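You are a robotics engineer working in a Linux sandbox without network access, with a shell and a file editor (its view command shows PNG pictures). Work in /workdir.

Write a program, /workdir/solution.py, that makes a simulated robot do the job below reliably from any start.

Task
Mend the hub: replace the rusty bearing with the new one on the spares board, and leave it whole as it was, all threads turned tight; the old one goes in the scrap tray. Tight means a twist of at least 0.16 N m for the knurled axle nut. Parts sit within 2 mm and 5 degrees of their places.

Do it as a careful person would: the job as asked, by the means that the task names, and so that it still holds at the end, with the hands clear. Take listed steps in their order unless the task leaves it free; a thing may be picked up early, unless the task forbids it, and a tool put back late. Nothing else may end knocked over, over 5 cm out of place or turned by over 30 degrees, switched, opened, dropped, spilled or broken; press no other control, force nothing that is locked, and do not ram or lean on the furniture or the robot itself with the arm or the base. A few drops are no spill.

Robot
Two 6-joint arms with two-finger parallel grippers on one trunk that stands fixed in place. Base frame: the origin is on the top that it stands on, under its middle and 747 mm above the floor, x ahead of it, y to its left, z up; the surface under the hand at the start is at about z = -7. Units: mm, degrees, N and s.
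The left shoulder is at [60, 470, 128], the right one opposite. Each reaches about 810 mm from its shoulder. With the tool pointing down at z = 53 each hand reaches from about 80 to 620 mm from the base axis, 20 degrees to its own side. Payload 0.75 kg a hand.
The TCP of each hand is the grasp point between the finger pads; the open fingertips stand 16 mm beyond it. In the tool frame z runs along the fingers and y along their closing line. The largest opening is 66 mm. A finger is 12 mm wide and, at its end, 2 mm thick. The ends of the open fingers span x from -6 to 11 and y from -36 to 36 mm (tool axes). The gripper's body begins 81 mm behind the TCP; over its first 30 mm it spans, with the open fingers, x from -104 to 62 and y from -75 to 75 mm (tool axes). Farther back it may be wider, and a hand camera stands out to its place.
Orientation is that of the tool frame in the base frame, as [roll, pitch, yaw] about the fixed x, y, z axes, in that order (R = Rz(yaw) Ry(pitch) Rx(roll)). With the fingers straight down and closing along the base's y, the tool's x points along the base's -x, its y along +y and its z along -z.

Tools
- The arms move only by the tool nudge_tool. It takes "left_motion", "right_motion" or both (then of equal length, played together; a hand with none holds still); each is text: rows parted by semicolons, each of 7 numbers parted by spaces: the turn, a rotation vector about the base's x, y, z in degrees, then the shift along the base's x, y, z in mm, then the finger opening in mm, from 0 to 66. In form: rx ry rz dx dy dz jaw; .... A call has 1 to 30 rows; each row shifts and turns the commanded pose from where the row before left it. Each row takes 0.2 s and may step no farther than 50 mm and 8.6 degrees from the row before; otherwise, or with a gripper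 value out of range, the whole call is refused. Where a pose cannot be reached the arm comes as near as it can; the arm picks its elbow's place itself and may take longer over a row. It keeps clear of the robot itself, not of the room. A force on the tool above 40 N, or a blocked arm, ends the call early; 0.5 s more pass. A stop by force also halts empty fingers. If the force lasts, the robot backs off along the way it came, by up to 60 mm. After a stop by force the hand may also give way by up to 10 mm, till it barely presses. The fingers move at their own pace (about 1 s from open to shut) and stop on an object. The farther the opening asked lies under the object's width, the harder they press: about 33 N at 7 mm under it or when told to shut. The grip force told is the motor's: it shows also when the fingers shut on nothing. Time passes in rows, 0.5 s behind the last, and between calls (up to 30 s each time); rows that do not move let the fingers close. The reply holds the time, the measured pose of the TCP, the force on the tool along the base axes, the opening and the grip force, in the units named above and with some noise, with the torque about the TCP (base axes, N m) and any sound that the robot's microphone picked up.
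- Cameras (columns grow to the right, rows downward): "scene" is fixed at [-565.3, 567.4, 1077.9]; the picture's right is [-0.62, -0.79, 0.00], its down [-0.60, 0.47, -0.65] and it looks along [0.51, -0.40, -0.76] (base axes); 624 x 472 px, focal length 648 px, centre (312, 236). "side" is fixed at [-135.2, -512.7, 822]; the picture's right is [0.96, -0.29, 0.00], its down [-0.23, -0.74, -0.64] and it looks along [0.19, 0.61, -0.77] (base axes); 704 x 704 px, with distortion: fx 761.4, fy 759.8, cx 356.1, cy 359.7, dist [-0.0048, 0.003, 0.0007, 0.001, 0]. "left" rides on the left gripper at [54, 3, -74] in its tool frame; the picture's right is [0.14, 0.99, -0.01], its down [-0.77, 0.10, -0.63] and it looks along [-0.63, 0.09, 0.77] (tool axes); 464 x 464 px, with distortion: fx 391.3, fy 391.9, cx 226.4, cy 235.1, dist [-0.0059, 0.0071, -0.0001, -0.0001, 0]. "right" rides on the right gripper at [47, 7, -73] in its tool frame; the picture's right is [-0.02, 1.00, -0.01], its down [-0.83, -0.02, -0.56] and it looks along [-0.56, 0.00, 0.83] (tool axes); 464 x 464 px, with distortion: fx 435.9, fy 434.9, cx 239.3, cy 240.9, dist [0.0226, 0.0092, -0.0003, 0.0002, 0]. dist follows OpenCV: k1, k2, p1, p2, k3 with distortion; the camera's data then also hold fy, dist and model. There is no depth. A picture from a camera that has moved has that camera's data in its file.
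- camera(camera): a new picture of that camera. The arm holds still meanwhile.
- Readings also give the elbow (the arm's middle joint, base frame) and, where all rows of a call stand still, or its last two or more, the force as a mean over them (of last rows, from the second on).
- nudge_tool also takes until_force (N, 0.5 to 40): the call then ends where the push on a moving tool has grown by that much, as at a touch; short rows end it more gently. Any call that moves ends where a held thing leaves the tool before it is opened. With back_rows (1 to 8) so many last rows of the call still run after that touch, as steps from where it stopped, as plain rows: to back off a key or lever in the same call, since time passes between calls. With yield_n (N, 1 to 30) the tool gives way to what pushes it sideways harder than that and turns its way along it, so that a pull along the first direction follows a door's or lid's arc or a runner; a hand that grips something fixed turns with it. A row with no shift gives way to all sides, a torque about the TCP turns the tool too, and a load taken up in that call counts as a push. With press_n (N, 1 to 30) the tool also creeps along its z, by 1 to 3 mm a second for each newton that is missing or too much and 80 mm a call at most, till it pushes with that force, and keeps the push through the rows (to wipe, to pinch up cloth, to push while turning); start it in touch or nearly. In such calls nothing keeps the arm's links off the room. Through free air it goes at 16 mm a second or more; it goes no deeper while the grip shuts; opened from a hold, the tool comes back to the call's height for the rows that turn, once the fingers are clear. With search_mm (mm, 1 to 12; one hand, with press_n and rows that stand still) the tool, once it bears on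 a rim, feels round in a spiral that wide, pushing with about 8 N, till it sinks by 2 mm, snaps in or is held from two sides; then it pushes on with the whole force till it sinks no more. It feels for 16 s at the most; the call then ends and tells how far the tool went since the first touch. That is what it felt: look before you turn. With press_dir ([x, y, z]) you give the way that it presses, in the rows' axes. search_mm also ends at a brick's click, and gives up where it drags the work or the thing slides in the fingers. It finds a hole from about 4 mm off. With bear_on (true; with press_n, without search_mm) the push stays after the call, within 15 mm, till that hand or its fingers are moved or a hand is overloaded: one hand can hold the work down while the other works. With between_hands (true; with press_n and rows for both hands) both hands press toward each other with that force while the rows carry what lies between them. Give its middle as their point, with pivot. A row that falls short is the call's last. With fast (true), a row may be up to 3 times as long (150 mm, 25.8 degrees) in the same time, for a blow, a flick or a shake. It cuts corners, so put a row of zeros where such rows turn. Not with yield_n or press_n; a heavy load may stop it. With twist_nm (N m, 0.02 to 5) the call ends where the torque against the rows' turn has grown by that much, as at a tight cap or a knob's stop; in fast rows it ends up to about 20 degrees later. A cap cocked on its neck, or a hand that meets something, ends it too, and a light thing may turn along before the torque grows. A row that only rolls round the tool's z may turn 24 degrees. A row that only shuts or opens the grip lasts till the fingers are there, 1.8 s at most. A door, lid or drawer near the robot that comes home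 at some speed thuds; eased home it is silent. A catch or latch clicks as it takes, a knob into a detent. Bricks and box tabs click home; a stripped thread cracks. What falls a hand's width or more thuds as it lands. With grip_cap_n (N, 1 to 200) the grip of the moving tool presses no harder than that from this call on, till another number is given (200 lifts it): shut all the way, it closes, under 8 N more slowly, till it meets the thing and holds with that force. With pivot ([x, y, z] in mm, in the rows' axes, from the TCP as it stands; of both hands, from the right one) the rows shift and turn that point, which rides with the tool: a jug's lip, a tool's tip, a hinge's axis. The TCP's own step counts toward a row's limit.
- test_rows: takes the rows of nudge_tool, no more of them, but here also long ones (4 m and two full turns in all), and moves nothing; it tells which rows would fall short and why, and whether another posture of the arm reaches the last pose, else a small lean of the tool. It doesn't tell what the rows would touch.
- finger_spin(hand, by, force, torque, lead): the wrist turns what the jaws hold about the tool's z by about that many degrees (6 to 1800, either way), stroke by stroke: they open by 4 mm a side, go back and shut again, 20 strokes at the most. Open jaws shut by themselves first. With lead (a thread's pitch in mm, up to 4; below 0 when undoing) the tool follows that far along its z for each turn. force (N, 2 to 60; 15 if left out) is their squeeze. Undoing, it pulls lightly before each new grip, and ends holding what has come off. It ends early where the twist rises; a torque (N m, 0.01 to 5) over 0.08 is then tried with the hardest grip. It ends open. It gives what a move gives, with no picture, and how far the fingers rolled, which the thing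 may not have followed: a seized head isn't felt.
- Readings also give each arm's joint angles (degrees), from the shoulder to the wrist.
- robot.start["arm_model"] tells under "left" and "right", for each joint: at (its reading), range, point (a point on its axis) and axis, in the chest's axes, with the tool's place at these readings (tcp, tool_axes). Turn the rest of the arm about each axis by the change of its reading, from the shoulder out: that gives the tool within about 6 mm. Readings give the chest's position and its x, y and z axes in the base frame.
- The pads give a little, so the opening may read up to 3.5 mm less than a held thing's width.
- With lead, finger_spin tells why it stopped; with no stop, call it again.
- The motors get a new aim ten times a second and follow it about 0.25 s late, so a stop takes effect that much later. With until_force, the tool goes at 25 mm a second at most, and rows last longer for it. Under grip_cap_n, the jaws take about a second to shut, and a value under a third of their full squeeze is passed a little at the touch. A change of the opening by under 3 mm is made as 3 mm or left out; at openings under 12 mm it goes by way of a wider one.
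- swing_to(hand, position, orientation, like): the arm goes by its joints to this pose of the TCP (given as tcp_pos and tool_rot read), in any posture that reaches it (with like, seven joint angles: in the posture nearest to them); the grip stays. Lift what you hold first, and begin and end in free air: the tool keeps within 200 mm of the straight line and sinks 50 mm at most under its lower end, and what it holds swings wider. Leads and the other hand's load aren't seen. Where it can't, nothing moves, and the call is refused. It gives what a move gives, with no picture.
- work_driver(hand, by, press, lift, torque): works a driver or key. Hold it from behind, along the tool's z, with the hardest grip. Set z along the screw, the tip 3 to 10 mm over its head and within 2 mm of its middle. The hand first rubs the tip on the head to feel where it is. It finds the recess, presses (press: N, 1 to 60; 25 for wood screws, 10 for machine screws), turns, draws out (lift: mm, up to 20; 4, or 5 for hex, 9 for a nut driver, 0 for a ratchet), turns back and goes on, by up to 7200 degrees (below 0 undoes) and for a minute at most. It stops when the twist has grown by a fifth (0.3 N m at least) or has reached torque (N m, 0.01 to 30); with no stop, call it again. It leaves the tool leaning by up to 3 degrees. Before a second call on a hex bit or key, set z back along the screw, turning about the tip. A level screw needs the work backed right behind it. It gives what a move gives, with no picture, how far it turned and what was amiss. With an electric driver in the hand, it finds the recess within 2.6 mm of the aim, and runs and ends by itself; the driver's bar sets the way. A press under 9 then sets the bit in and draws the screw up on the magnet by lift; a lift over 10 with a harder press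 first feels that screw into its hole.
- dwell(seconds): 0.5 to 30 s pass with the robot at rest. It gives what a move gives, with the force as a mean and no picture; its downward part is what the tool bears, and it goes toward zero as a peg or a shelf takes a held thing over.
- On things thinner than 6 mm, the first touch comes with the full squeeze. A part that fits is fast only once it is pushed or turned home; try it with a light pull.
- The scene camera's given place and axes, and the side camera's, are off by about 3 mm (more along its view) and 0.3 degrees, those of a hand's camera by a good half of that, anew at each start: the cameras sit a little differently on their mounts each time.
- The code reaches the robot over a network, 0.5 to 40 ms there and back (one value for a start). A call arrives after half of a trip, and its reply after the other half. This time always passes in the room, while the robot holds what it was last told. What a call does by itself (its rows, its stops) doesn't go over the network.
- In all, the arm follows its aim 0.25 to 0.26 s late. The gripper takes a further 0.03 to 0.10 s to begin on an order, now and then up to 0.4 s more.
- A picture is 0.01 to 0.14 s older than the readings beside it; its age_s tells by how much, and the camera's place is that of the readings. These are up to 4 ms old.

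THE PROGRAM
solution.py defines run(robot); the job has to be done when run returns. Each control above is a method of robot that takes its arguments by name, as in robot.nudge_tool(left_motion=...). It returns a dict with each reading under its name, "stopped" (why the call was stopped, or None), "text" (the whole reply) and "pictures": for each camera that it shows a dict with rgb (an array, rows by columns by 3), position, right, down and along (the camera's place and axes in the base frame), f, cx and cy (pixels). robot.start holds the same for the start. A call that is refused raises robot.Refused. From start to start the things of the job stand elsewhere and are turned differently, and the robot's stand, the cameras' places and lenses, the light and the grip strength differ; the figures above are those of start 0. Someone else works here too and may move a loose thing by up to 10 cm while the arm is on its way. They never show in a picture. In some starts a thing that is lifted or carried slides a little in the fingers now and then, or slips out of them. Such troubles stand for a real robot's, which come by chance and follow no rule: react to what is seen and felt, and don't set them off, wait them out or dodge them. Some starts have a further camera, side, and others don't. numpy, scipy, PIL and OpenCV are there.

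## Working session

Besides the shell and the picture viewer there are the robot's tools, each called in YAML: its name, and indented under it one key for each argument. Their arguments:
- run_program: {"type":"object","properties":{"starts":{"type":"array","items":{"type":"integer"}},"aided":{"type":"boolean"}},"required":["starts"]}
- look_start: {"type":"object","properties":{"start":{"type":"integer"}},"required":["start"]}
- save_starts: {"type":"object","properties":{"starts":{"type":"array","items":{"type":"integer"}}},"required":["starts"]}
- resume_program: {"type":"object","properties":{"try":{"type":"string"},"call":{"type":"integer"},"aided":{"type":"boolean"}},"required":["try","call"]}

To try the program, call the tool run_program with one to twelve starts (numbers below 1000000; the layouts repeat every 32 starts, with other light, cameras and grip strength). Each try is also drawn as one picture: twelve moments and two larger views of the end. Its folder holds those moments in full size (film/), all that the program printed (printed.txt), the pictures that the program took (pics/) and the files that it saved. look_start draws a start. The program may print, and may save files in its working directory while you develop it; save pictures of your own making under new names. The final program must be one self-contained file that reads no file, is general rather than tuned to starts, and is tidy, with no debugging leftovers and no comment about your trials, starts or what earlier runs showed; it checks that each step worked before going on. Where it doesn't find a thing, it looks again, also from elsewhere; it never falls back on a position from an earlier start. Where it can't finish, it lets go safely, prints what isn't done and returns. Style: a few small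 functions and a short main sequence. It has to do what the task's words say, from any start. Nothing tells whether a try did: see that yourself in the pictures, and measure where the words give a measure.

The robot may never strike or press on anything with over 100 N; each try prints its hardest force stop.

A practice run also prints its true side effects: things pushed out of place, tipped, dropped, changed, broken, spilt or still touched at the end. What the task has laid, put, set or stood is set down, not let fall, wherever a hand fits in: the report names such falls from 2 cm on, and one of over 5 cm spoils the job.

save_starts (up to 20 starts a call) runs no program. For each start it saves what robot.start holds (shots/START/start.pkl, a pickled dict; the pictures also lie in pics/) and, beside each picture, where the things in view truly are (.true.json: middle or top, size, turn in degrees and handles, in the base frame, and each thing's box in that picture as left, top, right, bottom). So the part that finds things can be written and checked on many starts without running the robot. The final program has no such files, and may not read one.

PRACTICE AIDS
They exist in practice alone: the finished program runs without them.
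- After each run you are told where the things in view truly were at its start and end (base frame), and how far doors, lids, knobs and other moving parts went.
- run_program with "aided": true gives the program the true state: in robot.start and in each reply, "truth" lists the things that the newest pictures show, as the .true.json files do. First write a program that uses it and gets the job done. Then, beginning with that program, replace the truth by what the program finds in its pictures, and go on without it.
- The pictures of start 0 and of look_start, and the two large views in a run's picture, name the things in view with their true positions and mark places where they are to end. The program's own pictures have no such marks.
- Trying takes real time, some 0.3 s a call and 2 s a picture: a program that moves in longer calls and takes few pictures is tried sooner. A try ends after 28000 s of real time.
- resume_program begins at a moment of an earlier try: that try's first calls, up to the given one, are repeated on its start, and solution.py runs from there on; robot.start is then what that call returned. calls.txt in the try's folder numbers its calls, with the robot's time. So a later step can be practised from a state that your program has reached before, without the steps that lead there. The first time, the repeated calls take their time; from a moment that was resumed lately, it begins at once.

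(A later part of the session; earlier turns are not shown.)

```bash
cd /workdir && wc -l src/*.py && cat src/a_head.py src/b_vision.py
```

```text
  127 src/a_head.py
  169 src/b_vision.py
  209 src/c_arm.py
  139 src/d_bench.py
  216 src/e_find.py
  143 src/f_handle.py
  261 src/g_hub.py
   38 src/y_debug.py
  131 src/z_main.py
 1433 total
"""Replace the rusty bearing of a hub that stands on its axle stand, and scrap the old one.

Lengths are in mm, and z counts from the table top. A pose is a 4 x 4 matrix: a tool's has its origin at
the pinch point between the fingertips, a part's in the middle of its underside.
"""
from contextlib import suppress
from dataclasses import dataclass, replace
from functools import cached_property
from itertools import product

import cv2
import numpy as np
from numpy.linalg import inv, norm
from scipy import ndimage
from scipy.interpolate import CubicSpline
from scipy.optimize import least_squares
from scipy.spatial.transform import Rotation


class Trouble(Exception):
    """A step did not work."""


class NoRoom(Trouble):
    """An arm cannot take a pose."""


# ---------------------------------------------------------------- parts

@dataclass(frozen=True, eq=False)
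class Part:
    """A turned part, described by its nominal measures."""
    name: str
    height: float
    solids: list                        # cylinders: radius, from height, to height
    rings: list                         # further circular edges: radius, height
    colour: str = ''
    patches: list = ()                  # circles that have (+1) or lack (-1) the colour: radius, height, sign
    screens: list = ()                  # cylinders of other parts that hide some of this one
    seat: float = 0                     # height of its underside on the axle
    pinch: float = 0                    # height at which it is gripped
    width: float = 0                    # its width there
    bore: float = 0                     # height at which its close fit on the axle begins

    @property
    def radius(self):
        return max(radius for radius, _, _ in self.solids)

    def solids_of(self, others):
        """The cylinders of other parts on the axle, in this part's frame."""
        return [(radius, low + part.seat - self.seat, high + part.seat - self.seat)
                for part in others for radius, low, high in part.solids]

    def joined(self, others):
        """This part and others on the axle as one."""
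        rings = [(radius, height + part.seat - self.seat) for part in others for radius, height in part.rings]
        top = max(part.seat + part.height for part in [self, *others])
        return replace(self, height=top - self.seat, solids=self.solids + self.solids_of(others),
                       rings=self.rings + rings)


PITCH, LOWER_SEAT, BARREL, FLANGE_TOP, UPPER_SEAT = 2, 48, 80, 111, 114
AXLE = Part('axle', 148, [(20, 30, 36), (10, 36, 48), (5.5, 48, 147.5)], [])
BEARING = Part('bearing', 10, [(16, 0.3, 9.45)], [(6, 9.45), (8.9, 10), (13.45, 10)], 'blue',
               [(10.3, 10, 1), (12.2, 10, 1), (21, 10, -1)], seat=UPPER_SEAT, pinch=7.5, width=32)
RUSTY = replace(BEARING, name='rusty bearing', colour='rust', patches=[(9, 10, 1), (14, 10, 1), (24, 10, -1)], pinch=6.5)
SPACER = Part('spacer tube', 56, [(8.5, 0.3, 55.7)], [(6, 55.7)], seat=58, pinch=48, width=17)
SHELL = Part('hub shell', 64, [(19.4, 0, 7.3), (27.8, 7.3, 10.2), (15, 10.2, 53.8), (27.8, 53.8, 56.7), (19.4, 56.7, 63.6)],
             [], 'red', [(25, 57, 1), (22, 10, 1), (12, 32, 1), (48, 32, -1)], seat=54, pinch=62.5, width=39, bore=60)
CAP = Part('dust cap', 13, [(17, 0.3, 3.2), (10.3, 3.2, 12.6)], [(6.3, 12.6)], seat=124, pinch=9, width=20)
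NUT = Part('axle nut', 12, [(13.6, 0.3, 11.8)], [(6.3, 11.8)], seat=137, pinch=6.5, width=26.5)
NUT_TRAVEL = replace(NUT, solids=[(13.6, 0, 21)])
TRAY = Part('scrap tray', 21, [(70, 0, 21)], [], 'yellow', [(15, 4, 1), (30, 4, 1), (44, 12, 1), (72, 12, -1)])


# ---------------------------------------------------------------- geometry

def turn(vector):
    return cv2.Rodrigues(np.asarray(vector, float))[0]


def frame(place=(0, 0, 0), rotation=np.eye(3)):
    pose = np.eye(4)
    pose[:3, :3], pose[:3, 3] = rotation, place
    return pose


def upright(place, yaw=0):
    return frame(place, turn([0, 0, np.radians(yaw)]))


def pointing(place, yaw, lean=0):
    """The tool pose that points down at a place, with the camera facing along yaw and lowered by lean."""
    return upright(place, yaw) @ frame(rotation=turn([0, np.radians(180 - lean), 0]))


def gap(pose, other):
    """The shift and the rotation vector that lead from the other pose to this one."""
    return np.r_[pose[:3, 3] - other[:3, 3], Rotation.from_matrix(pose[:3, :3] @ other[:3, :3].T).as_rotvec()]


def shifted(pose, step):
    return frame(pose[:3, 3] + step[:3], turn(step[3:]) @ pose[:3, :3])


def raised(pose, height):
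    return frame([0, 0, height]) @ pose


def withdrawn(pose, distance):
    return pose @ frame([0, 0, -distance])


def apply(pose, points):
    return np.asarray(points) @ pose[:3, :3].T + pose[:3, 3]


def circle(radius, height, count):
    angle = np.arange(count) * 2 * np.pi / count
    return np.c_[radius * np.cos(angle), radius * np.sin(angle), np.full(count, height)]


def lattice(reach, step):
    """Shifts that fill a box of the given half sizes."""
    return np.array(list(product(*(np.arange(-(half // step), half // step + 1) * step for half in reach))))


# ---------------------------------------------------------------- seeing

def ramp(value, low, high):
    return np.clip((value - low) / (high - low), 0, 1)


class View:
    """A picture, the pose of its camera, and which of its pixels count."""

    def __init__(self, picture, pose):
        self.lens, self.pose = picture, pose
        self.rgb = np.asarray(picture['rgb'], np.float32)
        self.tones = cv2.GaussianBlur(20 * np.sqrt(self.rgb + 10), (0, 0), 0.7)
        self.clear = np.pad(np.ones(np.subtract(self.rgb.shape[:2], 8), np.float32), 4)

    def hide(self, corners):
        """Disregard the pixels that a convex body covers."""
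        cv2.fillConvexPoly(self.clear, cv2.convexHull(self.project(corners).astype(np.int32)), 0)

    def project(self, points):
        lens, local = self.lens, apply(inv(self.pose), points)
        x, y = (np.clip(local[..., k] / np.maximum(local[..., 2], 1), -3, 3) for k in (0, 1))
        k1, k2, p1, p2, k3 = lens.get('dist', np.zeros(5))
        r = np.minimum(x * x + y * y, 1)
        bulge = 1 + r * (k1 + r * (k2 + r * k3))
        x, y = x * bulge + 2 * p1 * x * y + p2 * (r + 2 * x * x), y * bulge + 2 * p2 * x * y + p1 * (r + 2 * y * y)
        return np.stack([lens['f'] * x + lens['cx'], lens.get('fy', lens['f']) * y + lens['cy']], -1)

    @staticmethod
    def sample(image, pixels):
        return cv2.remap(image, pixels.astype(np.float32), None, cv2.INTER_LINEAR)

    @cached_property
    def hues(self):
        """Logarithms of red over green, of blue over green, and of green."""
        red, green, blue = np.log(cv2.GaussianBlur(self.rgb, (0, 0), 0.7) + 12).transpose(2, 0, 1)
        return red - green, blue - green, green

    def colour(self, name):
        """How much each pixel looks like the named colour, from 0 to 1."""
        red, blue, light = self.hues
        table = [np.median(hue[2 * red + blue <= np.percentile(2 * red + blue, 20)]) for hue in self.hues]
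        return self.clear * {
            'red': ramp(red, 0.4, 0.7) * ramp(blue + 0.4 * red, -0.12, 0),
            'rust': ramp(red - blue, 0.03, 0.13) * ramp(abs(red - 0.3), 0.35, 0.25) * ramp(blue, -0.55, -0.4),
            'yellow': ramp(blue, -0.5, -0.8) * ramp(red, 0.45, 0.3),
            'blue': ramp(blue, 0.12, 0.28) * ramp(blue - red, 0.2, 0.4),
            'bare': (red < 0.55 * table[0]) & (abs(blue - table[1]) < 0.14) & (light > table[2] - 0.7),
            'white': (red > 0.5 * table[0]) & (abs(blue) < 0.3) & (light > table[2] + 0.1),
        }[name]

    @cached_property
    def grain(self):
        """The way the edges run at each pixel, as a vector of the doubled angle that is 1 long on a clear edge."""
        dx, dy = (cv2.Sobel(self.tones, -1, *order, scale=1 / 8) for order in ((1, 0), (0, 1)))
        tensor = np.dstack([term.sum(2) for term in (dx * dx - dy * dy, 2 * dx * dy, dx * dx + dy * dy)])
        tensor = cv2.GaussianBlur(tensor, (0, 0), 1.5)
        return tensor[..., :2] / (tensor[..., 2:] + 3 * np.median(tensor[..., 2]) + 4)

    def edges(self, pixels, normals, reach):
        """The nearest clear edge along each normal: its pixel and a weight."""
        along = np.arange(-reach - 1, reach + 1.01, 0.5)
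        tones = self.sample(self.tones, pixels[:, None] + along[:, None] * normals[:, None])
        slope = norm(tones[:, 2:] - tones[:, :-2], axis=2)
        before, here, after, along = slope[:, :-2], slope[:, 1:-1], slope[:, 2:], along[2:-2]
        merit = ((here > before) & (here >= after)) * np.sqrt(here) * np.exp(-(along / reach) ** 2)
        best = np.arange(len(pixels)), merit.argmax(1)
        bend = np.minimum(before[best] - 2 * here[best] + after[best], -1e-6)
        offset = along[best[1]] + np.clip((before[best] - after[best]) / (4 * bend), -0.5, 0.5)
        weight = ramp(here[best], 3, 14) * (merit[best] > 0) * self.sample(self.clear, pixels[None])[0]
        return pixels + offset[:, None] * normals, weight


def unhidden(points, solids, eye):
    """Which of the points the eye sees past the cylinders."""
    seen, ray = np.ones(len(points), bool), eye - points
    for radius, bottom, top in solids:
        ends = (np.array([[bottom + 0.02], [top - 0.02]]) - points[:, 2]) / ray[:, 2]
        first, last = np.maximum(ends.min(0), 0), np.minimum(ends.max(0), 1)
        nearest = np.clip(-(points * ray)[:, :2].sum(1) / (ray * ray)[:, :2].sum(1), first, last)
        seen &= (last <= first) | (norm((points + nearest[:, None] * ray)[:, :2], axis=1) > radius - 0.01)
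    return seen


def outline(view, part, pose, size):
    """Points on the visible edges of the part, in its own frame, and the edges' normals in the picture."""
    eye = apply(inv(pose), view.pose[:3, 3]) / size
    rims = [(radius, height) for radius, *heights in part.solids for height in heights] + list(part.rings)
    points = [circle(radius, height, int(4 * radius) + 16) for radius, height in rims]
    ways = [np.cross([0, 0, 1], ring) for ring in points]
    for (radius, bottom, top), side in product(part.solids, (-1, 1)):
        angle = np.arctan2(eye[1], eye[0]) + side * np.arccos(min(1, radius / norm(eye[:2])))
        heights = np.arange(bottom + 0.1, top, 2)
        points.append([(radius * np.cos(angle), radius * np.sin(angle), height) for height in heights])
        ways.append([(0, 0, 10)] * len(heights))
    points, ways = np.vstack(points), np.vstack(ways)
    seen = unhidden(points, [*part.solids, *part.screens], eye)
    points, ways = points[seen] * size, ways[seen] / 100
    normals = (view.project(apply(pose, points + ways)) - view.project(apply(pose, points)))[:, ::-1] * [1, -1]
    return points, normals / norm(normals, axis=1, keepdims=True)


def edge_match(view, part, pose, size, shifts):
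    """For each shift of the pose, how well the picture's edges run along the part's."""
    points, normals = outline(view, part, pose, size)
    thin = slice(None, None, len(points) // 120 + 1)
    (x, y), pixels = normals[thin].T, view.project(apply(pose, points[thin]) + shifts[:, None])
    seen = view.sample(view.clear, pixels)
    total = ((view.sample(view.grain, pixels) * np.c_[x * x - y * y, 2 * x * y]).sum(2) * seen).sum(1)
    return np.maximum(total, 0) / np.maximum(seen.sum(1), 0.6 * len(x))


def colour_match(view, part, pose, size, shifts):
    """For each shift of the pose, how well the part's colour shows on it and ends around it."""
    colour, shares = view.colour(part.colour), []
    for wanted in (1, -1):
        points = np.vstack([circle(radius, height, 16) for radius, height, sign in part.patches if sign == wanted])
        pixels = view.project(apply(pose, points * size) + shifts[:, None])
        seen = np.maximum(view.sample(view.clear, pixels).mean(1), 0.5)
        shares.append(view.sample(colour, pixels).mean(1) / seen)
    return shares[0] * (1 - 0.8 * shares[1])


def match(view, part, pose, size, shifts=np.zeros((1, 3))):
    score = edge_match(view, part, pose, size, shifts)
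    return score * np.sqrt(colour_match(view, part, pose, size, shifts)) if part.colour else score


def search(view, part, pose, size, reach, depth=0):
    """The best matching pose within a reach sideways and a depth along the line of sight."""
    sight = apply(pose, [0, 0, part.height * size]) - view.pose[:3, 3]
    step = max(norm(sight) / 140, reach / 80)
    deeper = np.linspace(-depth, depth, 9 if depth else 1)[:, None, None]
    shifts, peaks = lattice((reach, reach, 0), step), [np.zeros(3)]
    for measure in (match, colour_match) if part.colour else (match,):
        rough = measure(view, part, pose, size, shifts)
        for _ in range(3):
            peaks.append(shifts[rough.argmax()])
            rough[norm(shifts - peaks[-1], axis=1) < 3.5 * step] = -1
    close = np.reshape([peak + lattice((3, 3, 0), 0.375) * step + deeper * (sight + peak) / norm(sight + peak)
                        for peak in np.unique(peaks, axis=0)], (-1, 3))
    return frame(close[match(view, part, pose, size, close).argmax()]) @ pose


def fit(view, part, pose, size, play, reaches=(6, 4, 3, 2)):
    """Refine a pose on the picture's edges; play is the likely error of x, y, z (mm) and the tilt (degrees)."""
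    middle = frame([0, 0, part.height * size])
    spread = np.r_[play[:3], np.radians([play[3]] * 2)]

    def moved(change):
        return shifted(pose @ middle, np.r_[change * spread, 0]) @ inv(middle)

    def misfit(change):
        across = ((view.project(apply(moved(change), points)) - found) * normals).sum(1) * 3 / reach
        return np.r_[weight * np.sign(across) * np.sqrt(np.log1p(across ** 2)) / 2, change]

    change = np.zeros(5)
    for reach in reaches:
        points, normals = outline(view, part, moved(change), size)
        found, weight = view.edges(view.project(apply(moved(change), points)), normals, reach)
        change = least_squares(misfit, change, max_nfev=12).x
    return moved(change)


def camera_pose(picture):
    axes = np.transpose([picture['right'], picture['down'], picture['along']])
    return frame(picture['position'], Rotation.from_matrix(axes).as_matrix())
```

```bash
cd /workdir && cat src/c_arm.py
```

```text
# ---------------------------------------------------------------- moving

PINCH, TIP, PALM = 12, 4, 86                                # from the pinch point to the TCP, fingertips and palm
SAG = np.radians([0, 22, 13, 13, 13, 0]) / 10000            # of each joint, per mm of lever
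GIVE = 0.001 / np.array([43, 265, 227, 37, 37, 10])         # and per mm of lever and N on the tool
FRICTION = np.radians([0.14, 0, 0.39, 0.16, 0.18, 0.15])    # how far a joint's aim must lead to move it
LOADED = np.radians([0, 0.0017, 0, 0, 0, 0])                # and how much more per mm of lever
LIMITS = np.radians([[-170, -88, 14, -85, -100, -175], [170, 78, 165, 85, 122, 175]])
HOPS = (0, 40, 100, 180, 200)                               # how high a way across the table may rise
HAND = np.array([(0, 0, -127, 38), (0, 0, -172, 40), (0, 0, -212, 45), (0, 50, -112, 30), (0, -50, -112, 30),
                 (55, 5, -91, 13), (-50, 0, -134, 16), (-84, 0, -129, 30)])     # spheres: x, y, z, radius
FINGER = np.array([(13, 10, -57, 15), (-13, 10, -57, 15), (0, 5, -24, 13), (0, 2, -4, 4)])
FINGER_CORNERS = np.array([(8, 0, 6), (-4, 0, 6), (8, 4, 6), (30, 3, -56), (-22, 5, -56), (30, 20, -56)])


class Arm:
    """One arm: its kinematics with their calibration, and moves that allow for sag and joint friction."""

    def __init__(self, robot, hand):
        self.robot, self.hand = robot, hand
        model = robot.start['arm_model'][hand]
        joints = np.array([model['point'][k] for k in (1, 3, 5)] + [model['tcp']])
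        self.shoulder = joints[0] + robot.start['chest position']
        self.links = norm(np.diff(joints, axis=0), axis=1) + [0, 0, PINCH]
        self.offset, self.base, self.barred = np.zeros(6), frame([0, 0, 4]), []
        self.jaw, self.load, self.hold, self.busy = 66, None, None, False
        side = np.sign(self.shoulder[1])
        self.home = pointing(self.shoulder + [270, -60 * side, 190], -12 * side)
        self.read(robot.start)
        self.mount = self.bracket = inv(self.reading) @ camera_pose(robot.start['pictures'][hand])
        self.wake()

    def wake(self):
        """Command the pose at which the arm stands, so that later steps count from a known one."""
        self.goal, self.trim, self.lead, self.pull = self.joints, np.zeros(6), np.zeros(6), 0
        self.aim = self.aim_for(self.goal)
        angles = Rotation.from_matrix(self.aim[:3, :3]).as_euler('xyz', degrees=True)
        with suppress(self.robot.Refused):
            self.read(self.robot.swing_to(hand=self.hand, position=apply(self.aim, [0, 0, -PINCH]).tolist(),
                                          orientation=angles.tolist(), like=list(self.posture)))

    def chain(self, joints):
        """The elbow's place and the tool's pose as the motors read them."""
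        upper, fore = Rotation.from_euler('ZY', [joints[:2], [joints[0], joints[1] + joints[2]]]).as_matrix()
        tool = fore @ Rotation.from_euler('ZYZ', joints[3:]).as_matrix()
        elbow = self.shoulder + upper[:, 2] * self.links[0]
        return elbow, frame(elbow + fore[:, 2] * self.links[1] + tool[:, 2] * self.links[2], tool)

    def solve(self, pose):
        """The inverse of chain."""
        upper, fore, hand = self.links
        x, y, z = pose[:3, 3] - pose[:3, 2] * hand - self.shoulder
        bend = np.arccos(np.clip((x * x + y * y + z * z - upper ** 2 - fore ** 2) / (2 * upper * fore), -1, 1))
        lean = np.arctan2(np.hypot(x, y), z) - np.arctan2(fore * np.sin(bend), upper + fore * np.cos(bend))
        wrist = Rotation.from_euler('ZY', [np.arctan2(y, x), lean + bend]).as_matrix().T @ pose[:3, :3]
        twist = (np.arctan2(wrist[1, 2], wrist[0, 2]) + np.pi / 2) % np.pi - np.pi / 2
        wrist = turn([0, 0, -twist]) @ wrist
        return np.array([np.arctan2(y, x), lean, bend, twist,
                         np.arctan2(wrist[0, 2], wrist[2, 2]), np.arctan2(wrist[1, 0], wrist[1, 1])])

    def pose_at(self, joints):
        return self.base @ self.chain(joints + self.offset)[1]

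    def joints_for(self, pose):
        return self.solve(inv(self.base) @ pose) - self.offset

    @property
    def pose(self):
        return self.pose_at(self.joints)

    @property
    def target(self):
        return self.pose_at(self.goal)

    def heading(self, place):
        return np.degrees(np.arctan2(place[1] - self.shoulder[1], place[0] - self.shoulder[0]))

    def spheres(self, joints, jaw):
        """Spheres that cover the forearm, the hand and the fingers."""
        elbow, pose = self.chain(joints + self.offset)
        balls = np.vstack([HAND] + [(FINGER + [0, jaw / 2, 0, 0]) * [1, side, 1, 1] for side in (1, -1)])
        balls[:, :3] = apply(self.base @ pose, balls[:, :3])
        return np.vstack([np.linspace([*elbow, 45], balls[2], 6)[:-1], balls])

    def read(self, reply):
        rotation = Rotation.from_euler('xyz', reply[self.hand + '_tool_rot'], degrees=True).as_matrix()
        self.reading = frame(reply[self.hand + '_tcp_pos'], rotation) @ frame([0, 0, PINCH])
        self.joints, self.posture = self.solve(self.reading), reply[self.hand + '_joint angles']
        self.width, self.squeeze = reply[self.hand + '_grip_width'], reply[self.hand + '_finger_force']
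        self.force, self.twist = reply[self.hand + '_force'][2], reply[self.hand + '_moment'][2]
        self.reply = reply  #D

    def aim_for(self, joints):
        """The pose to command so that the joints come to these angles, and pull up with the set force."""
        lever = np.array([self.chain(joints + step)[1][2, 3] for step in np.eye(6) / 1000])
        lever = 1000 * (lever - self.chain(joints)[1][2, 3])
        lead = (FRICTION + LOADED * abs(lever)) * self.lead
        return self.chain(joints + self.trim + lead + (SAG + GIVE * self.pull) * lever)[1]

    def play(self, path, rest=0, **options):
        """Run through a list of joint goals and then some rows at rest; tells whether no twist stopped it."""
        rows, tcp = [], frame([0, 0, -PINCH])
        path = [self.goal] + list(path)
        for index, joints in enumerate(path):
            ahead = path[min(index + 2, len(path) - 1)] - self.goal
            self.lead = np.clip(self.lead + ahead / np.radians(0.16), -1, 1)
            aim = self.aim_for(joints)
            step = gap(aim @ tcp, self.aim @ tcp)
            count = 1 if options.get('fast') else int(max(norm(step[:3]) / 45, norm(step[3:]) / 0.14)) + 1
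            rows += [[*np.degrees(step[3:] / count), *step[:3] / count, self.jaw]] * count
            self.goal, self.aim = joints, aim
        rows += [[0] * 6 + [self.jaw]] * rest
        for first in range(0, len(rows), 30):
            text = ';'.join(' '.join(f'{value:.4f}' for value in row) for row in rows[first:first + 30])
            try:
                reply = self.robot.nudge_tool(**{self.hand + '_motion': text}, **options)
            except self.robot.Refused as refusal:
                raise Trouble(f'a move of the {self.hand} arm was refused') from refusal
            self.read(reply)
            heard(self, reply)  #D
            if reply['stopped'] or 'out of reach' in reply['text']:
                self.goal, self.aim = self.joints, self.reading
                self.barred += [self.joints] * ('out of reach' in reply['text'])
                if 'torque grew' in reply['text']:
                    return False
                raise Trouble(f'the {self.hand} arm was stopped on its way')
        return True

    def line(self, pose, step):
        """Joint goals along the straight line to a pose."""
        way = gap(pose, self.target)
        count = int(max(norm(way[:3]) / step, norm(way[3:]) / np.radians(5))) + 1
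        return [self.joints_for(shifted(self.target, way * share)) for share in np.linspace(0, 1, count + 1)[1:]]

    def curve(self, *knots):
        """Joint goals along a smooth curve through the given ones."""
        spline = CubicSpline(np.linspace(0, 1, len(knots)), knots)
        sweep = [self.pose_at(joints) for joints in spline(np.linspace(0, 1, 9))]
        steps = np.array([gap(*pair) for pair in zip(sweep[1:], sweep)])
        count = int(8 * max(norm(steps[:, :3], axis=1).max() / 25, norm(steps[:, 3:], axis=1).max() / 0.11)) + 1
        return list(spline(np.linspace(0, 1, count + 1)[1:]))

    def above(self, pose, height):
        """The pose raised by a height; for the greatest, the home pose swung to its side."""
        if height < HOPS[-1]:
            return raised(pose, height)
        return self.pose_at(np.r_[self.joints_for(pose)[0], self.joints_for(self.home)[1:]])

    def route(self, pose, lift, drop, inward):
        """Joint goals that lead up, across with a bulge toward the shoulder, and down to a pose."""
        start, end = self.joints_for(self.above(self.target, lift)), self.joints_for(self.above(pose, drop))
        middle = self.pose_at((start + end) / 2)
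        bulge = frame(apply(upright([0, 0, 0], self.heading(middle[:3, 3])), [-inward, 0, 0]))
        middle = self.joints_for(bulge @ middle) if inward else (start + end) / 2
        return self.curve(self.goal, start) + self.curve(start, middle, end) + self.curve(end, self.joints_for(pose))

    def move(self, pose, step=8):
        self.play(self.line(pose, step))

    def creep(self, pose, stride=1, force=4):
        """Inch straight up or down to a pose, unless the resistance grows by force first; gives the mm left."""
        way = np.sign(self.pose[2, 3] - pose[2, 3])
        height, left, free = way * (self.target[2, 3] - pose[2, 3]), abs(self.pose[2, 3] - pose[2, 3]), [8 - way]
        trace = []  #D
        while left > 0.4 and height > -10:
            height -= np.clip(left / 3, 1, stride)
            astray = gap(self.target, self.pose) * [1, 1, 0, 0.5, 0.5, 0.5]
            self.trim = np.clip(self.trim + self.joints_for(shifted(self.target, astray / 2)) - self.goal, -0.03, 0.03)
            self.move(raised(pose, way * height), 3)
            before, left = left, way * (self.pose[2, 3] - pose[2, 3])
            trace.append('%.1f/%.0f' % (left, way * self.force))  #D
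            if before - left > 0.6:
                free.append(way * self.force)
            if way * self.force > np.median(free) + force:
                break
        note('   creep', int(way), ' '.join(trace), 'aim', round(height, 1), gap(self.pose, pose)[:2], 'trim', np.degrees(self.trim).round(1), level=2)  #D
        return left

    def relax(self):
        """Stay where the arm is without pushing."""
        self.goal = self.joints_for(raised(self.target, self.pose[2, 3] - self.target[2, 3]))
        self.trim, self.lead, self.pull = self.joints - self.goal, np.zeros(6), 0
        self.play([])

    def grip(self, jaw):
        self.jaw = np.clip(jaw, 0, 66)
        self.relax()
        self.play([], rest=1)

    def roll(self, angle, rise=0, step=22, **options):
        """Turn the last joint to an angle, while the tool rises."""
        end = self.joints_for(raised(self.target, rise))
        end[5] = np.radians(angle)
        count = int(np.degrees(abs(end[5] - self.goal[5])) / step) + 1
        return self.play(np.linspace(self.goal, end, count + 1)[1:], fast=step > 8, **options)

    def view(self, past_load=True):
        """A picture from the hand's camera, in which the fingers and as a rule the load do not count."""
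        picture = self.robot.camera(camera=self.hand)['pictures'][self.hand]
        self.joints = self.solve(camera_pose(picture) @ inv(self.bracket))
        view = View(picture, self.pose @ self.mount)
        for side in (1, -1):
            view.hide(apply(self.pose, (FINGER_CORNERS + [0, self.width / 2 + bool(self.load), 0]) * [1, side, 1]))
        if self.load and past_load:
            rims = [circle(1.1 * radius + 1, 1.05 * z, 16) for radius, *ends in self.load.solids for z in ends]
            view.hide(apply(self.pose @ self.hold, np.vstack(rims)))
        return view
```

```bash
cd /workdir && cat src/d_bench.py src/e_find.py
```

```text
# ---------------------------------------------------------------- the bench and ways across it

CELL = 4
CELLS = np.stack(np.meshgrid(np.arange(-700, 700, CELL), np.arange(-700, 700, CELL), [0], indexing='ij'), -1)[:, :, 0]
LEAFLET_DEPTH, LEAFLET_WIDTH, LEAFLET_HEIGHT, LEAFLET_LEAN = 193, 420, 265, 0.5
TRUNK = np.array([(0, 0, 25, 58), (0, 0, 75, 40)] + [(22 - 0.3 * z, 0, z, 29) for z in range(110, 700, 20)])


def distances(place):
    return norm((CELLS - place)[..., :2], axis=2)


def plan(view, image, height=0):
    """What an image of the view holds over each cell of the table, at a height."""
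    return view.sample(image, view.project(CELLS + [0, 0, height]))


def find_leaflet(views):
    """The pose of the leaflet's lower edge, where a white face toward the robot stands out against the table."""
    contrasts, places = [view.colour('white') - view.colour('bare') for view in views], CELLS[::2, ::2]
    layers = {z: sum(plan(*each, z) for each in zip(views, contrasts))[::2, ::2] for z in (-40, -15, -4, 4, 30, 80)}
    best = -np.inf, None
    for yaw in range(0, 360, 4):
        turned = upright([0, 0, 0], yaw)
        score = np.where((abs(places) < [480, 300, 1]).all(2) & (places @ turned[:3, 0] > 0), 0, -np.inf)
        for z, y in product(layers, range(-252, 253, 12)):
            spot = apply(turned, [LEAFLET_LEAN * z, y, 0])[:2] / (2 * CELL)
            weight = -1 if z < 0 else 1 if abs(y) < LEAFLET_WIDTH / 2 else -3
            score += weight * np.roll(layers[z], -spot.round().astype(int), (0, 1))
        if score.max() > best[0]:
            best = score.max(), upright(places.reshape(-1, 3)[score.argmax()], yaw)
    return best[1]


class Bench:
    """What is known of the table, the hub on it and the parts that are off the hub."""

    def __init__(self, robot):
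        self.robot, self.arms = robot, [Arm(robot, 'left'), Arm(robot, 'right')]
        self.worker, self.helper = self.arms
        self.hub, self.size = None, 1.
        self.stack, self.loose = [SPACER, SHELL, BEARING, CAP, NUT], {}
        self.bare, self.leaflet = np.zeros(CELLS.shape[:2], bool), None

    def on_axle(self, height):
        """The place on the hub's axis at a nominal height."""
        return self.hub + [0, 0, height * self.size]

    def other(self, arm):
        return self.arms[arm is self.arms[0]]

    def nearest(self, place):
        return min(self.arms, key=lambda arm: norm(arm.shoulder - place))

    def overview(self):
        """Fresh pictures of the fixed cameras; they are also entered in the map of bare table."""
        pictures = [self.robot.camera(camera=name)['pictures'][name]
                    for name in self.robot.start['pictures'] if name not in ('left', 'right')]
        views = [View(picture, raised(camera_pose(picture), 4)) for picture in pictures]
        for view in views:
            self.bare |= ndimage.binary_opening(plan(view, view.colour('bare')) > 0.9, iterations=2)
        return views

    def obstacles(self, arm, spare=(), at_once=False):
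        """Spheres round the trunk, the other arm, the hub and the loose parts, except those to spare."""
        other = self.other(arm)
        balls = [TRUNK] + [[(*each.shoulder[:2], z, 80) for z in (50, 130)] for each in self.arms]
        joints = other.joints if other.busy or at_once else other.joints_for(other.home)
        balls.append(other.spheres(joints, other.width))
        if self.hub is not None and AXLE not in spare:
            balls.append([(*self.hub[:2], z * self.size, r) for z, r in ((-45, 85), (60, 32), (105, 32), (140, 20))])
        for part, pose in self.loose.items():
            if part not in spare:
                balls.append([(*apply(pose, [0, 0, part.height * self.size - part.radius / 2]), part.radius + 4)])
        return np.vstack(balls)

    def clearance(self, arm, path, obstacles, jaw, floor=-np.inf):
        """The least room in mm that the arm and its load have along a list of joint goals."""
        room = []
        for joints in path:
            balls = arm.spheres(joints, jaw)
            room += [3 * np.degrees(np.minimum(joints - LIMITS[0], LIMITS[1] - joints).min()),
                     abs(arm.shoulder[1]) + 100 - (abs(balls[:, 1]) + balls[:, 3]).max(),
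                     (balls[:13, 2] - balls[:13, 3]).min() - 10, norm(balls[7, :2] - arm.shoulder[:2]) - 110]
            if arm.load:
                lowest = apply(arm.pose_at(joints) @ arm.hold, [0, 0, arm.load.radius / 2])
                balls = np.vstack([balls, [*lowest, arm.load.radius + 2]])
            apart = norm(balls[:, None, :3] - obstacles[:, :3], axis=2) - balls[:, 3:] - obstacles[:, 3]
            x, y, z = apply(inv(self.leaflet), balls[:, :3]).T
            off_leaflet = np.max([0.9 * (LEAFLET_LEAN * z - x) - 8, x - LEAFLET_DEPTH, abs(y) - LEAFLET_WIDTH / 2 - 20,
                                  z - LEAFLET_HEIGHT - 5], axis=0) - balls[:, 3]
            room += [apart.min(), off_leaflet.min(), (balls[:, 2] - balls[:, 3]).min() - floor]
        return min(room)

    def roomiest(self, arm, poses, spare=(), jaw=66, rise=50, least=0):
        """Of tool poses in order of liking, the first with ample room there and above, else the roomiest."""
        obstacles, best = self.obstacles(arm, spare), (None, least)
        for pose in poses:
            path = [arm.joints_for(each) for each in (pose, raised(pose, rise), withdrawn(pose, rise))]
            if any(norm(joints - barred) < 0.25 for joints, barred in product(path, arm.barred)):
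                continue
            room = self.clearance(arm, path, obstacles, jaw)
            if room > best[1]:
                best = pose, room + 3
            if room > 15:
                break
        return best[0]

    def posture(self, arm, poses, *details):
        pose = self.roomiest(arm, poses, *details)
        if pose is None:
            raise NoRoom(f'the {arm.hand} arm has no room or reach')
        return pose

    def travel(self, arm, pose):
        """Take the arm to a pose by the shortest way that is clear; an idle other arm makes room first."""
        if pose is not arm.home and not self.other(arm).busy:
            self.rest(self.other(arm))
        obstacles, best = self.obstacles(arm, at_once=True), (None, -np.inf)
        ends = self.clearance(arm, [arm.goal, arm.joints_for(pose)], obstacles, arm.jaw, 10)
        for detour in sorted(product(HOPS, HOPS, (0, 70, 160)), key=sum):
            path = arm.route(pose, *detour)
            room = self.clearance(arm, path, obstacles, arm.jaw, 10)
            if room > best[1] + 2:
                best = path, room
            if room > min(20, ends - 2):
                break
        note('   travel', arm.hand, pose[:3, 3], np.degrees(arm.joints_for(pose)).round(), 'room', round(best[1]), 'ends', round(ends), len(best[0]), level=1 if best[1] < min(0, ends - 3) else 2)  #D
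        if best[1] < min(0, ends) - 5:
            raise NoRoom(f'the {arm.hand} arm finds no clear way')
        arm.trim = np.zeros(6)
        arm.play(best[0], rest=1)

    def rest(self, arm):
        """Put the arm aside, if it is not there yet."""
        if norm(gap(arm.home, arm.pose)[:3]) > 40:
            self.travel(arm, arm.home)


# ---------------------------------------------------------------- finding things

SWINGS = (0, 20, -20, 40, -40, 65, -65, 90, -90, 120, -120, 150, -150)


def backed(arm, pose, distance):
    """The pose drawn back so that the camera sees its place between the fingers, or else beside the load."""
    eye = arm.mount[:3, 3]
    if not arm.load:
        return pose @ frame(distance * eye / norm(eye))
    sight = arm.mount[:3, :3] @ [np.sign(eye @ arm.mount[:3, 0]) * (0.14 + arm.load.radius / 100), -0.32, 1]
    return pose @ frame(-eye - sight / sight[2] * (distance + arm.load.pinch - eye[2]))


def look(bench, arm, place, distance, swing=0):
    """A picture of a place from the arm's camera."""
    poses = (backed(arm, pointing(place, arm.heading(place) + swing + more, lean), distance)
             for lean in (0, 15, -15, 30, 45) for more in SWINGS)
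    pose = bench.posture(arm, poses, (), 66, 0)
    arm.jaw = arm.jaw if arm.load else 66
    bench.travel(arm, pose)
    return arm.view()


def sightings(views, part, height):
    """Places on the table where the fixed cameras see the part's colour, the likeliest first."""
    places = lattice((300, 480, 0), 5) + [120, 0, 0]
    score = sum(colour_match(view, part, frame([0, 0, height]), 1, places) ** 2 for view in views)
    found = []
    while score.max() > 0.04 and len(found) < 3:
        found.append(places[score.argmax()] * 1.)
        score[norm(places - found[-1], axis=1) < 50] = 0
    return found


def guesses(bench, part, last, height=0):
    """Places to look for a thing, with the distance to look from: where it was, then farther afield."""
    if last is not None:
        yield from ((last, 70), (last, 170))
    if part.colour:
        for arm in bench.arms:
            bench.rest(arm)
        yield from ((place, 120) for place in sightings(bench.overview(), part, height))
    places = lattice((200, 400, 0), 130) + [140., 0, 0]
    for index in np.argsort(norm(places - (bench.hub if last is None else last), axis=1)):
        yield places[index], 170


def spot_hub(bench, view, place, reach, play=(3, 3, 0.5, 0.4)):
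    """Where near a place the picture shows the foot of the hub with its present parts; None if it does not."""
    base = next((part for part in bench.stack if part.colour == 'red'), AXLE)
    model = base.joined([part for part in [AXLE, *bench.stack] if part not in (base, NUT)])
    model = replace(model, screens=base.solids_of([NUT_TRAVEL] * (NUT in bench.stack)))
    pose = search(view, model, raised(frame(place), base.seat * bench.size), bench.size, reach)
    pose = fit(view, model, pose, bench.size, play)
    shown(view, model, pose, bench.size, 'hub')  #D
    if match(view, model, pose, bench.size)[0] < (0.3 if base.colour else 0.5) - 0.2 * (reach < 10):
        return None
    return apply(pose, [0, 0, model.height * bench.size]) - [0, 0, AXLE.height * bench.size]


def sees_hub(bench, view, reach=6, place=None):
    """Whether the picture shows the hub; if so, its place is updated."""
    place = spot_hub(bench, view, bench.hub if place is None else place, reach)
    if place is not None:
        bench.hub = place * [1, 1, 0]
    return place is not None


def find_hub(bench):
    """Look at the hub from close by, after searching for it if it has been moved; gives the picture."""
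    for place, distance in guesses(bench, SHELL, bench.hub, SHELL.seat):
        with suppress(NoRoom):
            if distance == 70 or sees_hub(bench, look(bench, bench.worker, place + [0, 0, 110], distance), 110, place):
                before = bench.hub
                view = look(bench, bench.worker, bench.on_axle(AXLE.height), 50)
                if sees_hub(bench, view, 30) and norm(bench.hub - before) < 15:
                    return view
    raise Trouble('the hub is not to be seen')


def height_on_axle(bench, view, part, highest):
    """How far above its seat the picture shows a part on the axle; None if it is not there."""
    model = replace(part, screens=part.solids_of([each for each in [AXLE, *bench.stack] if each.seat != part.seat]))
    pose, shifts = frame(bench.on_axle(part.seat)), np.arange(-2, highest, 0.5)[:, None] * [0, 0, 1]
    pose = frame(shifts[match(view, model, pose, bench.size, shifts).argmax()]) @ pose
    pose = fit(view, model, pose, bench.size, (0.1, 0.1, 2, 0.1), (3, 2))
    shown(view, model, pose, bench.size, 'axle', lift=pose[2, 3] - part.seat * bench.size)  #D
    return pose[2, 3] - part.seat * bench.size if match(view, model, pose, bench.size)[0] > 0.42 else None


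def sees(bench, view, part, place, reach):
    """Whether the picture shows a loose part near a place; if so, its pose is updated."""
    pose = search(view, part, frame(place), bench.size, reach, 12)
    poses = [fit(view, part, pose, bench.size, (5, 5, 5, 0.3))]
    scores = [match(view, part, poses[0], bench.size)[0]]
    for yaw in range(0, 360, 60) if scores[0] < 0.75 else ():
        tilted = pose @ frame([0, 0, 3], turn(apply(upright([0, 0, 0], yaw), [0.42, 0, 0])))
        poses.append(fit(view, part, search(view, part, tilted, bench.size, 6, 12), bench.size, (5, 5, 5, 10)))
        scores.append(match(view, part, poses[-1], bench.size)[0] - 0.1)
    shown(view, part, poses[np.argmax(scores)], bench.size, 'loose', scores=np.round(scores, 2))  #D
    if max(scores) > 0.46:
        bench.loose[part] = poses[np.argmax(scores)]
    return max(scores) > 0.46


def find(bench, part):
    """Look for a loose part with the camera of the arm that suits."""
    last = bench.loose[part][:3, 3] if part in bench.loose else None
    for place, distance in guesses(bench, part, last, 4):
        arm = bench.worker if norm(place - bench.worker.shoulder) < 620 else bench.helper
        with suppress(NoRoom):
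            view = look(bench, arm, place + [0, 0, part.height], distance)
            if sees(bench, view, part, place, 0.45 * (distance + 100)):
                return
    raise Trouble(f'the {part.name} is not to be seen')


def find_tray(bench, arm):
    """Look past the arm's load for a place in the tray that is well away from its walls."""
    for place, _ in guesses(bench, TRAY, bench.loose[TRAY][:3, 3] if TRAY in bench.loose else None):
        yellow = np.zeros_like(bench.bare)
        for swing in (0, 60, -60):
            with suppress(NoRoom):
                view = look(bench, arm, place, 215, swing)
                yellow |= (plan(view, view.colour('yellow'), 12) > 0.3) & (distances(place) < 200)
                inside = CELL * ndimage.distance_transform_edt(ndimage.binary_closing(yellow, iterations=2))
                note('  tray', place, inside.max(), level=2)  #D
                if inside.max() < 12:
                    break
                place = CELLS[inside > inside.max() - 5].mean(0)
                bench.loose[TRAY] = frame(place)
                if inside.max() > 38:
                    return place
    raise Trouble('the scrap tray is not to be seen')


# ---------------------------------------------------------------- calibration

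def adjust(bench, arm, looks):
    """Fit the joint offsets, the camera's mount and the hub's place and size so that all looks at it agree."""
    spread = np.r_[np.radians([0.4, 0.7, 0.7, 3, 3, 3]), 0.1, 0.1, 8, np.radians([0.5, 0.5, 0.01]),
                   [1.5] * 3, np.radians([0.2] * 3), 100, 100, 0, 0.06 * (arm is bench.worker)]
    hub, size = bench.hub, 1 if arm is bench.worker else bench.size

    def misfit(change):
        values, errors = change * spread, [change]
        arm.offset, arm.base = values[:6], shifted(frame([0, 0, 4]), values[6:12])
        arm.mount, bench.hub, bench.size = shifted(arm.bracket, values[12:18]), hub + values[18:21], size + values[21]
        for joints, middle, axis in looks:
            camera = arm.pose_at(joints) @ arm.mount
            error = apply(camera, middle * bench.size) - bench.on_axle(FLANGE_TOP)
            errors += [error @ camera[:3, :3] / [0.25, 0.25, norm(middle) / 250], (camera[:2, :3] @ axis) / 0.015]
        return np.concatenate(errors)

    left = misfit(least_squares(misfit, np.zeros(len(spread)), loss='soft_l1', f_scale=2).x)
    note(' adjust', np.degrees(arm.offset), gap(arm.base, frame())[2:5] * [1, 57, 57], gap(arm.mount, arm.bracket)[:3], round(bench.size, 4), bench.hub[:2], round(abs(left).max(), 1), level=2)  #D
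    return abs(left).max()


def measure_shell(bench, arm, joints, view, reach, depth):
    """The joints, and the shell's flange and axis in the camera's frame; None if the picture does not show it."""
    model = replace(SHELL, screens=SHELL.solids_of([BEARING, CAP, NUT_TRAVEL]))
    view.pose = arm.pose_at(joints) @ arm.mount
    pose = search(view, model, frame(bench.on_axle(SHELL.seat)), bench.size, reach, depth)
    pose = fit(view, model, pose, bench.size, (10, 10, 10, 5), (8, 5, 3, 2, 2) if depth else (3, 2, 2))
    shown(view, model, pose, bench.size, 'cal')  #D
    if match(view, model, pose, bench.size)[0] < 0.25:
        return None
    seen = inv(view.pose) @ pose
    return joints, apply(seen, [0, 0, (FLANGE_TOP - SHELL.seat) * bench.size]) / bench.size, seen[:3, 2]


def calibrate(bench, arm):
    """Look at the shell from several sides to learn where the hand and its camera truly are."""
    shots, looks = [], []
    for distance, swing in ((165, 0), (100, -80), (90, 0), (100, 80), (180, 60), (130, -40), (220, 0), (130, 40)):
        if len(looks) < 6 and (looks or distance > 150):
            with suppress(NoRoom):
                view = look(bench, arm, bench.on_axle(FLANGE_TOP), distance, swing)
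                seen = measure_shell(bench, arm, arm.joints, view, 60, 40 if len(looks) < 3 else 8)
                if seen:
                    shots.append((arm.joints, view))
                    looks.append(seen)
                    adjust(bench, arm, looks)
    looks = list(filter(None, (measure_shell(bench, arm, *shot, 4, 0) for shot in shots)))
    if len(looks) < 4 or adjust(bench, arm, looks) > 8:
        raise Trouble(f'the pictures of the {arm.hand} camera do not agree on the hub')


def touch(bench, height, jaw):
    """Lower the fingertips, astride the axle, till they touch; gives the pose at which they would be at a height."""
    arm = bench.worker
    find_hub(bench)
    place = bench.on_axle(height) + [0, 0, TIP]
    pose = bench.posture(arm, (pointing(place, arm.heading(place) + swing) for swing in SWINGS), [AXLE])
    arm.jaw = jaw * bench.size
    arm.move(raised(pose, (AXLE.height - height) * bench.size + 10))
    arm.creep(raised(pose, 8), stride=12)
    arm.creep(raised(pose, -8))
    arm.relax()
    return pose


def gauge_fingers(bench):
    """Touch the shell's flange to learn how far the worker's fingertips stand out from its camera."""
    arm = bench.worker
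    pose = touch(bench, FLANGE_TOP, 47)
    longer = arm.pose[2, 3] - pose[2, 3]
    note(' gauge', longer, arm.width)  #D
    arm.move(raised(pose, 65))
    if abs(longer) > 7:
        raise Trouble('the fingers do not touch the flange where it is seen')
    arm.base, arm.mount = raised(arm.base, -longer), frame([0, 0, -longer]) @ arm.mount
```

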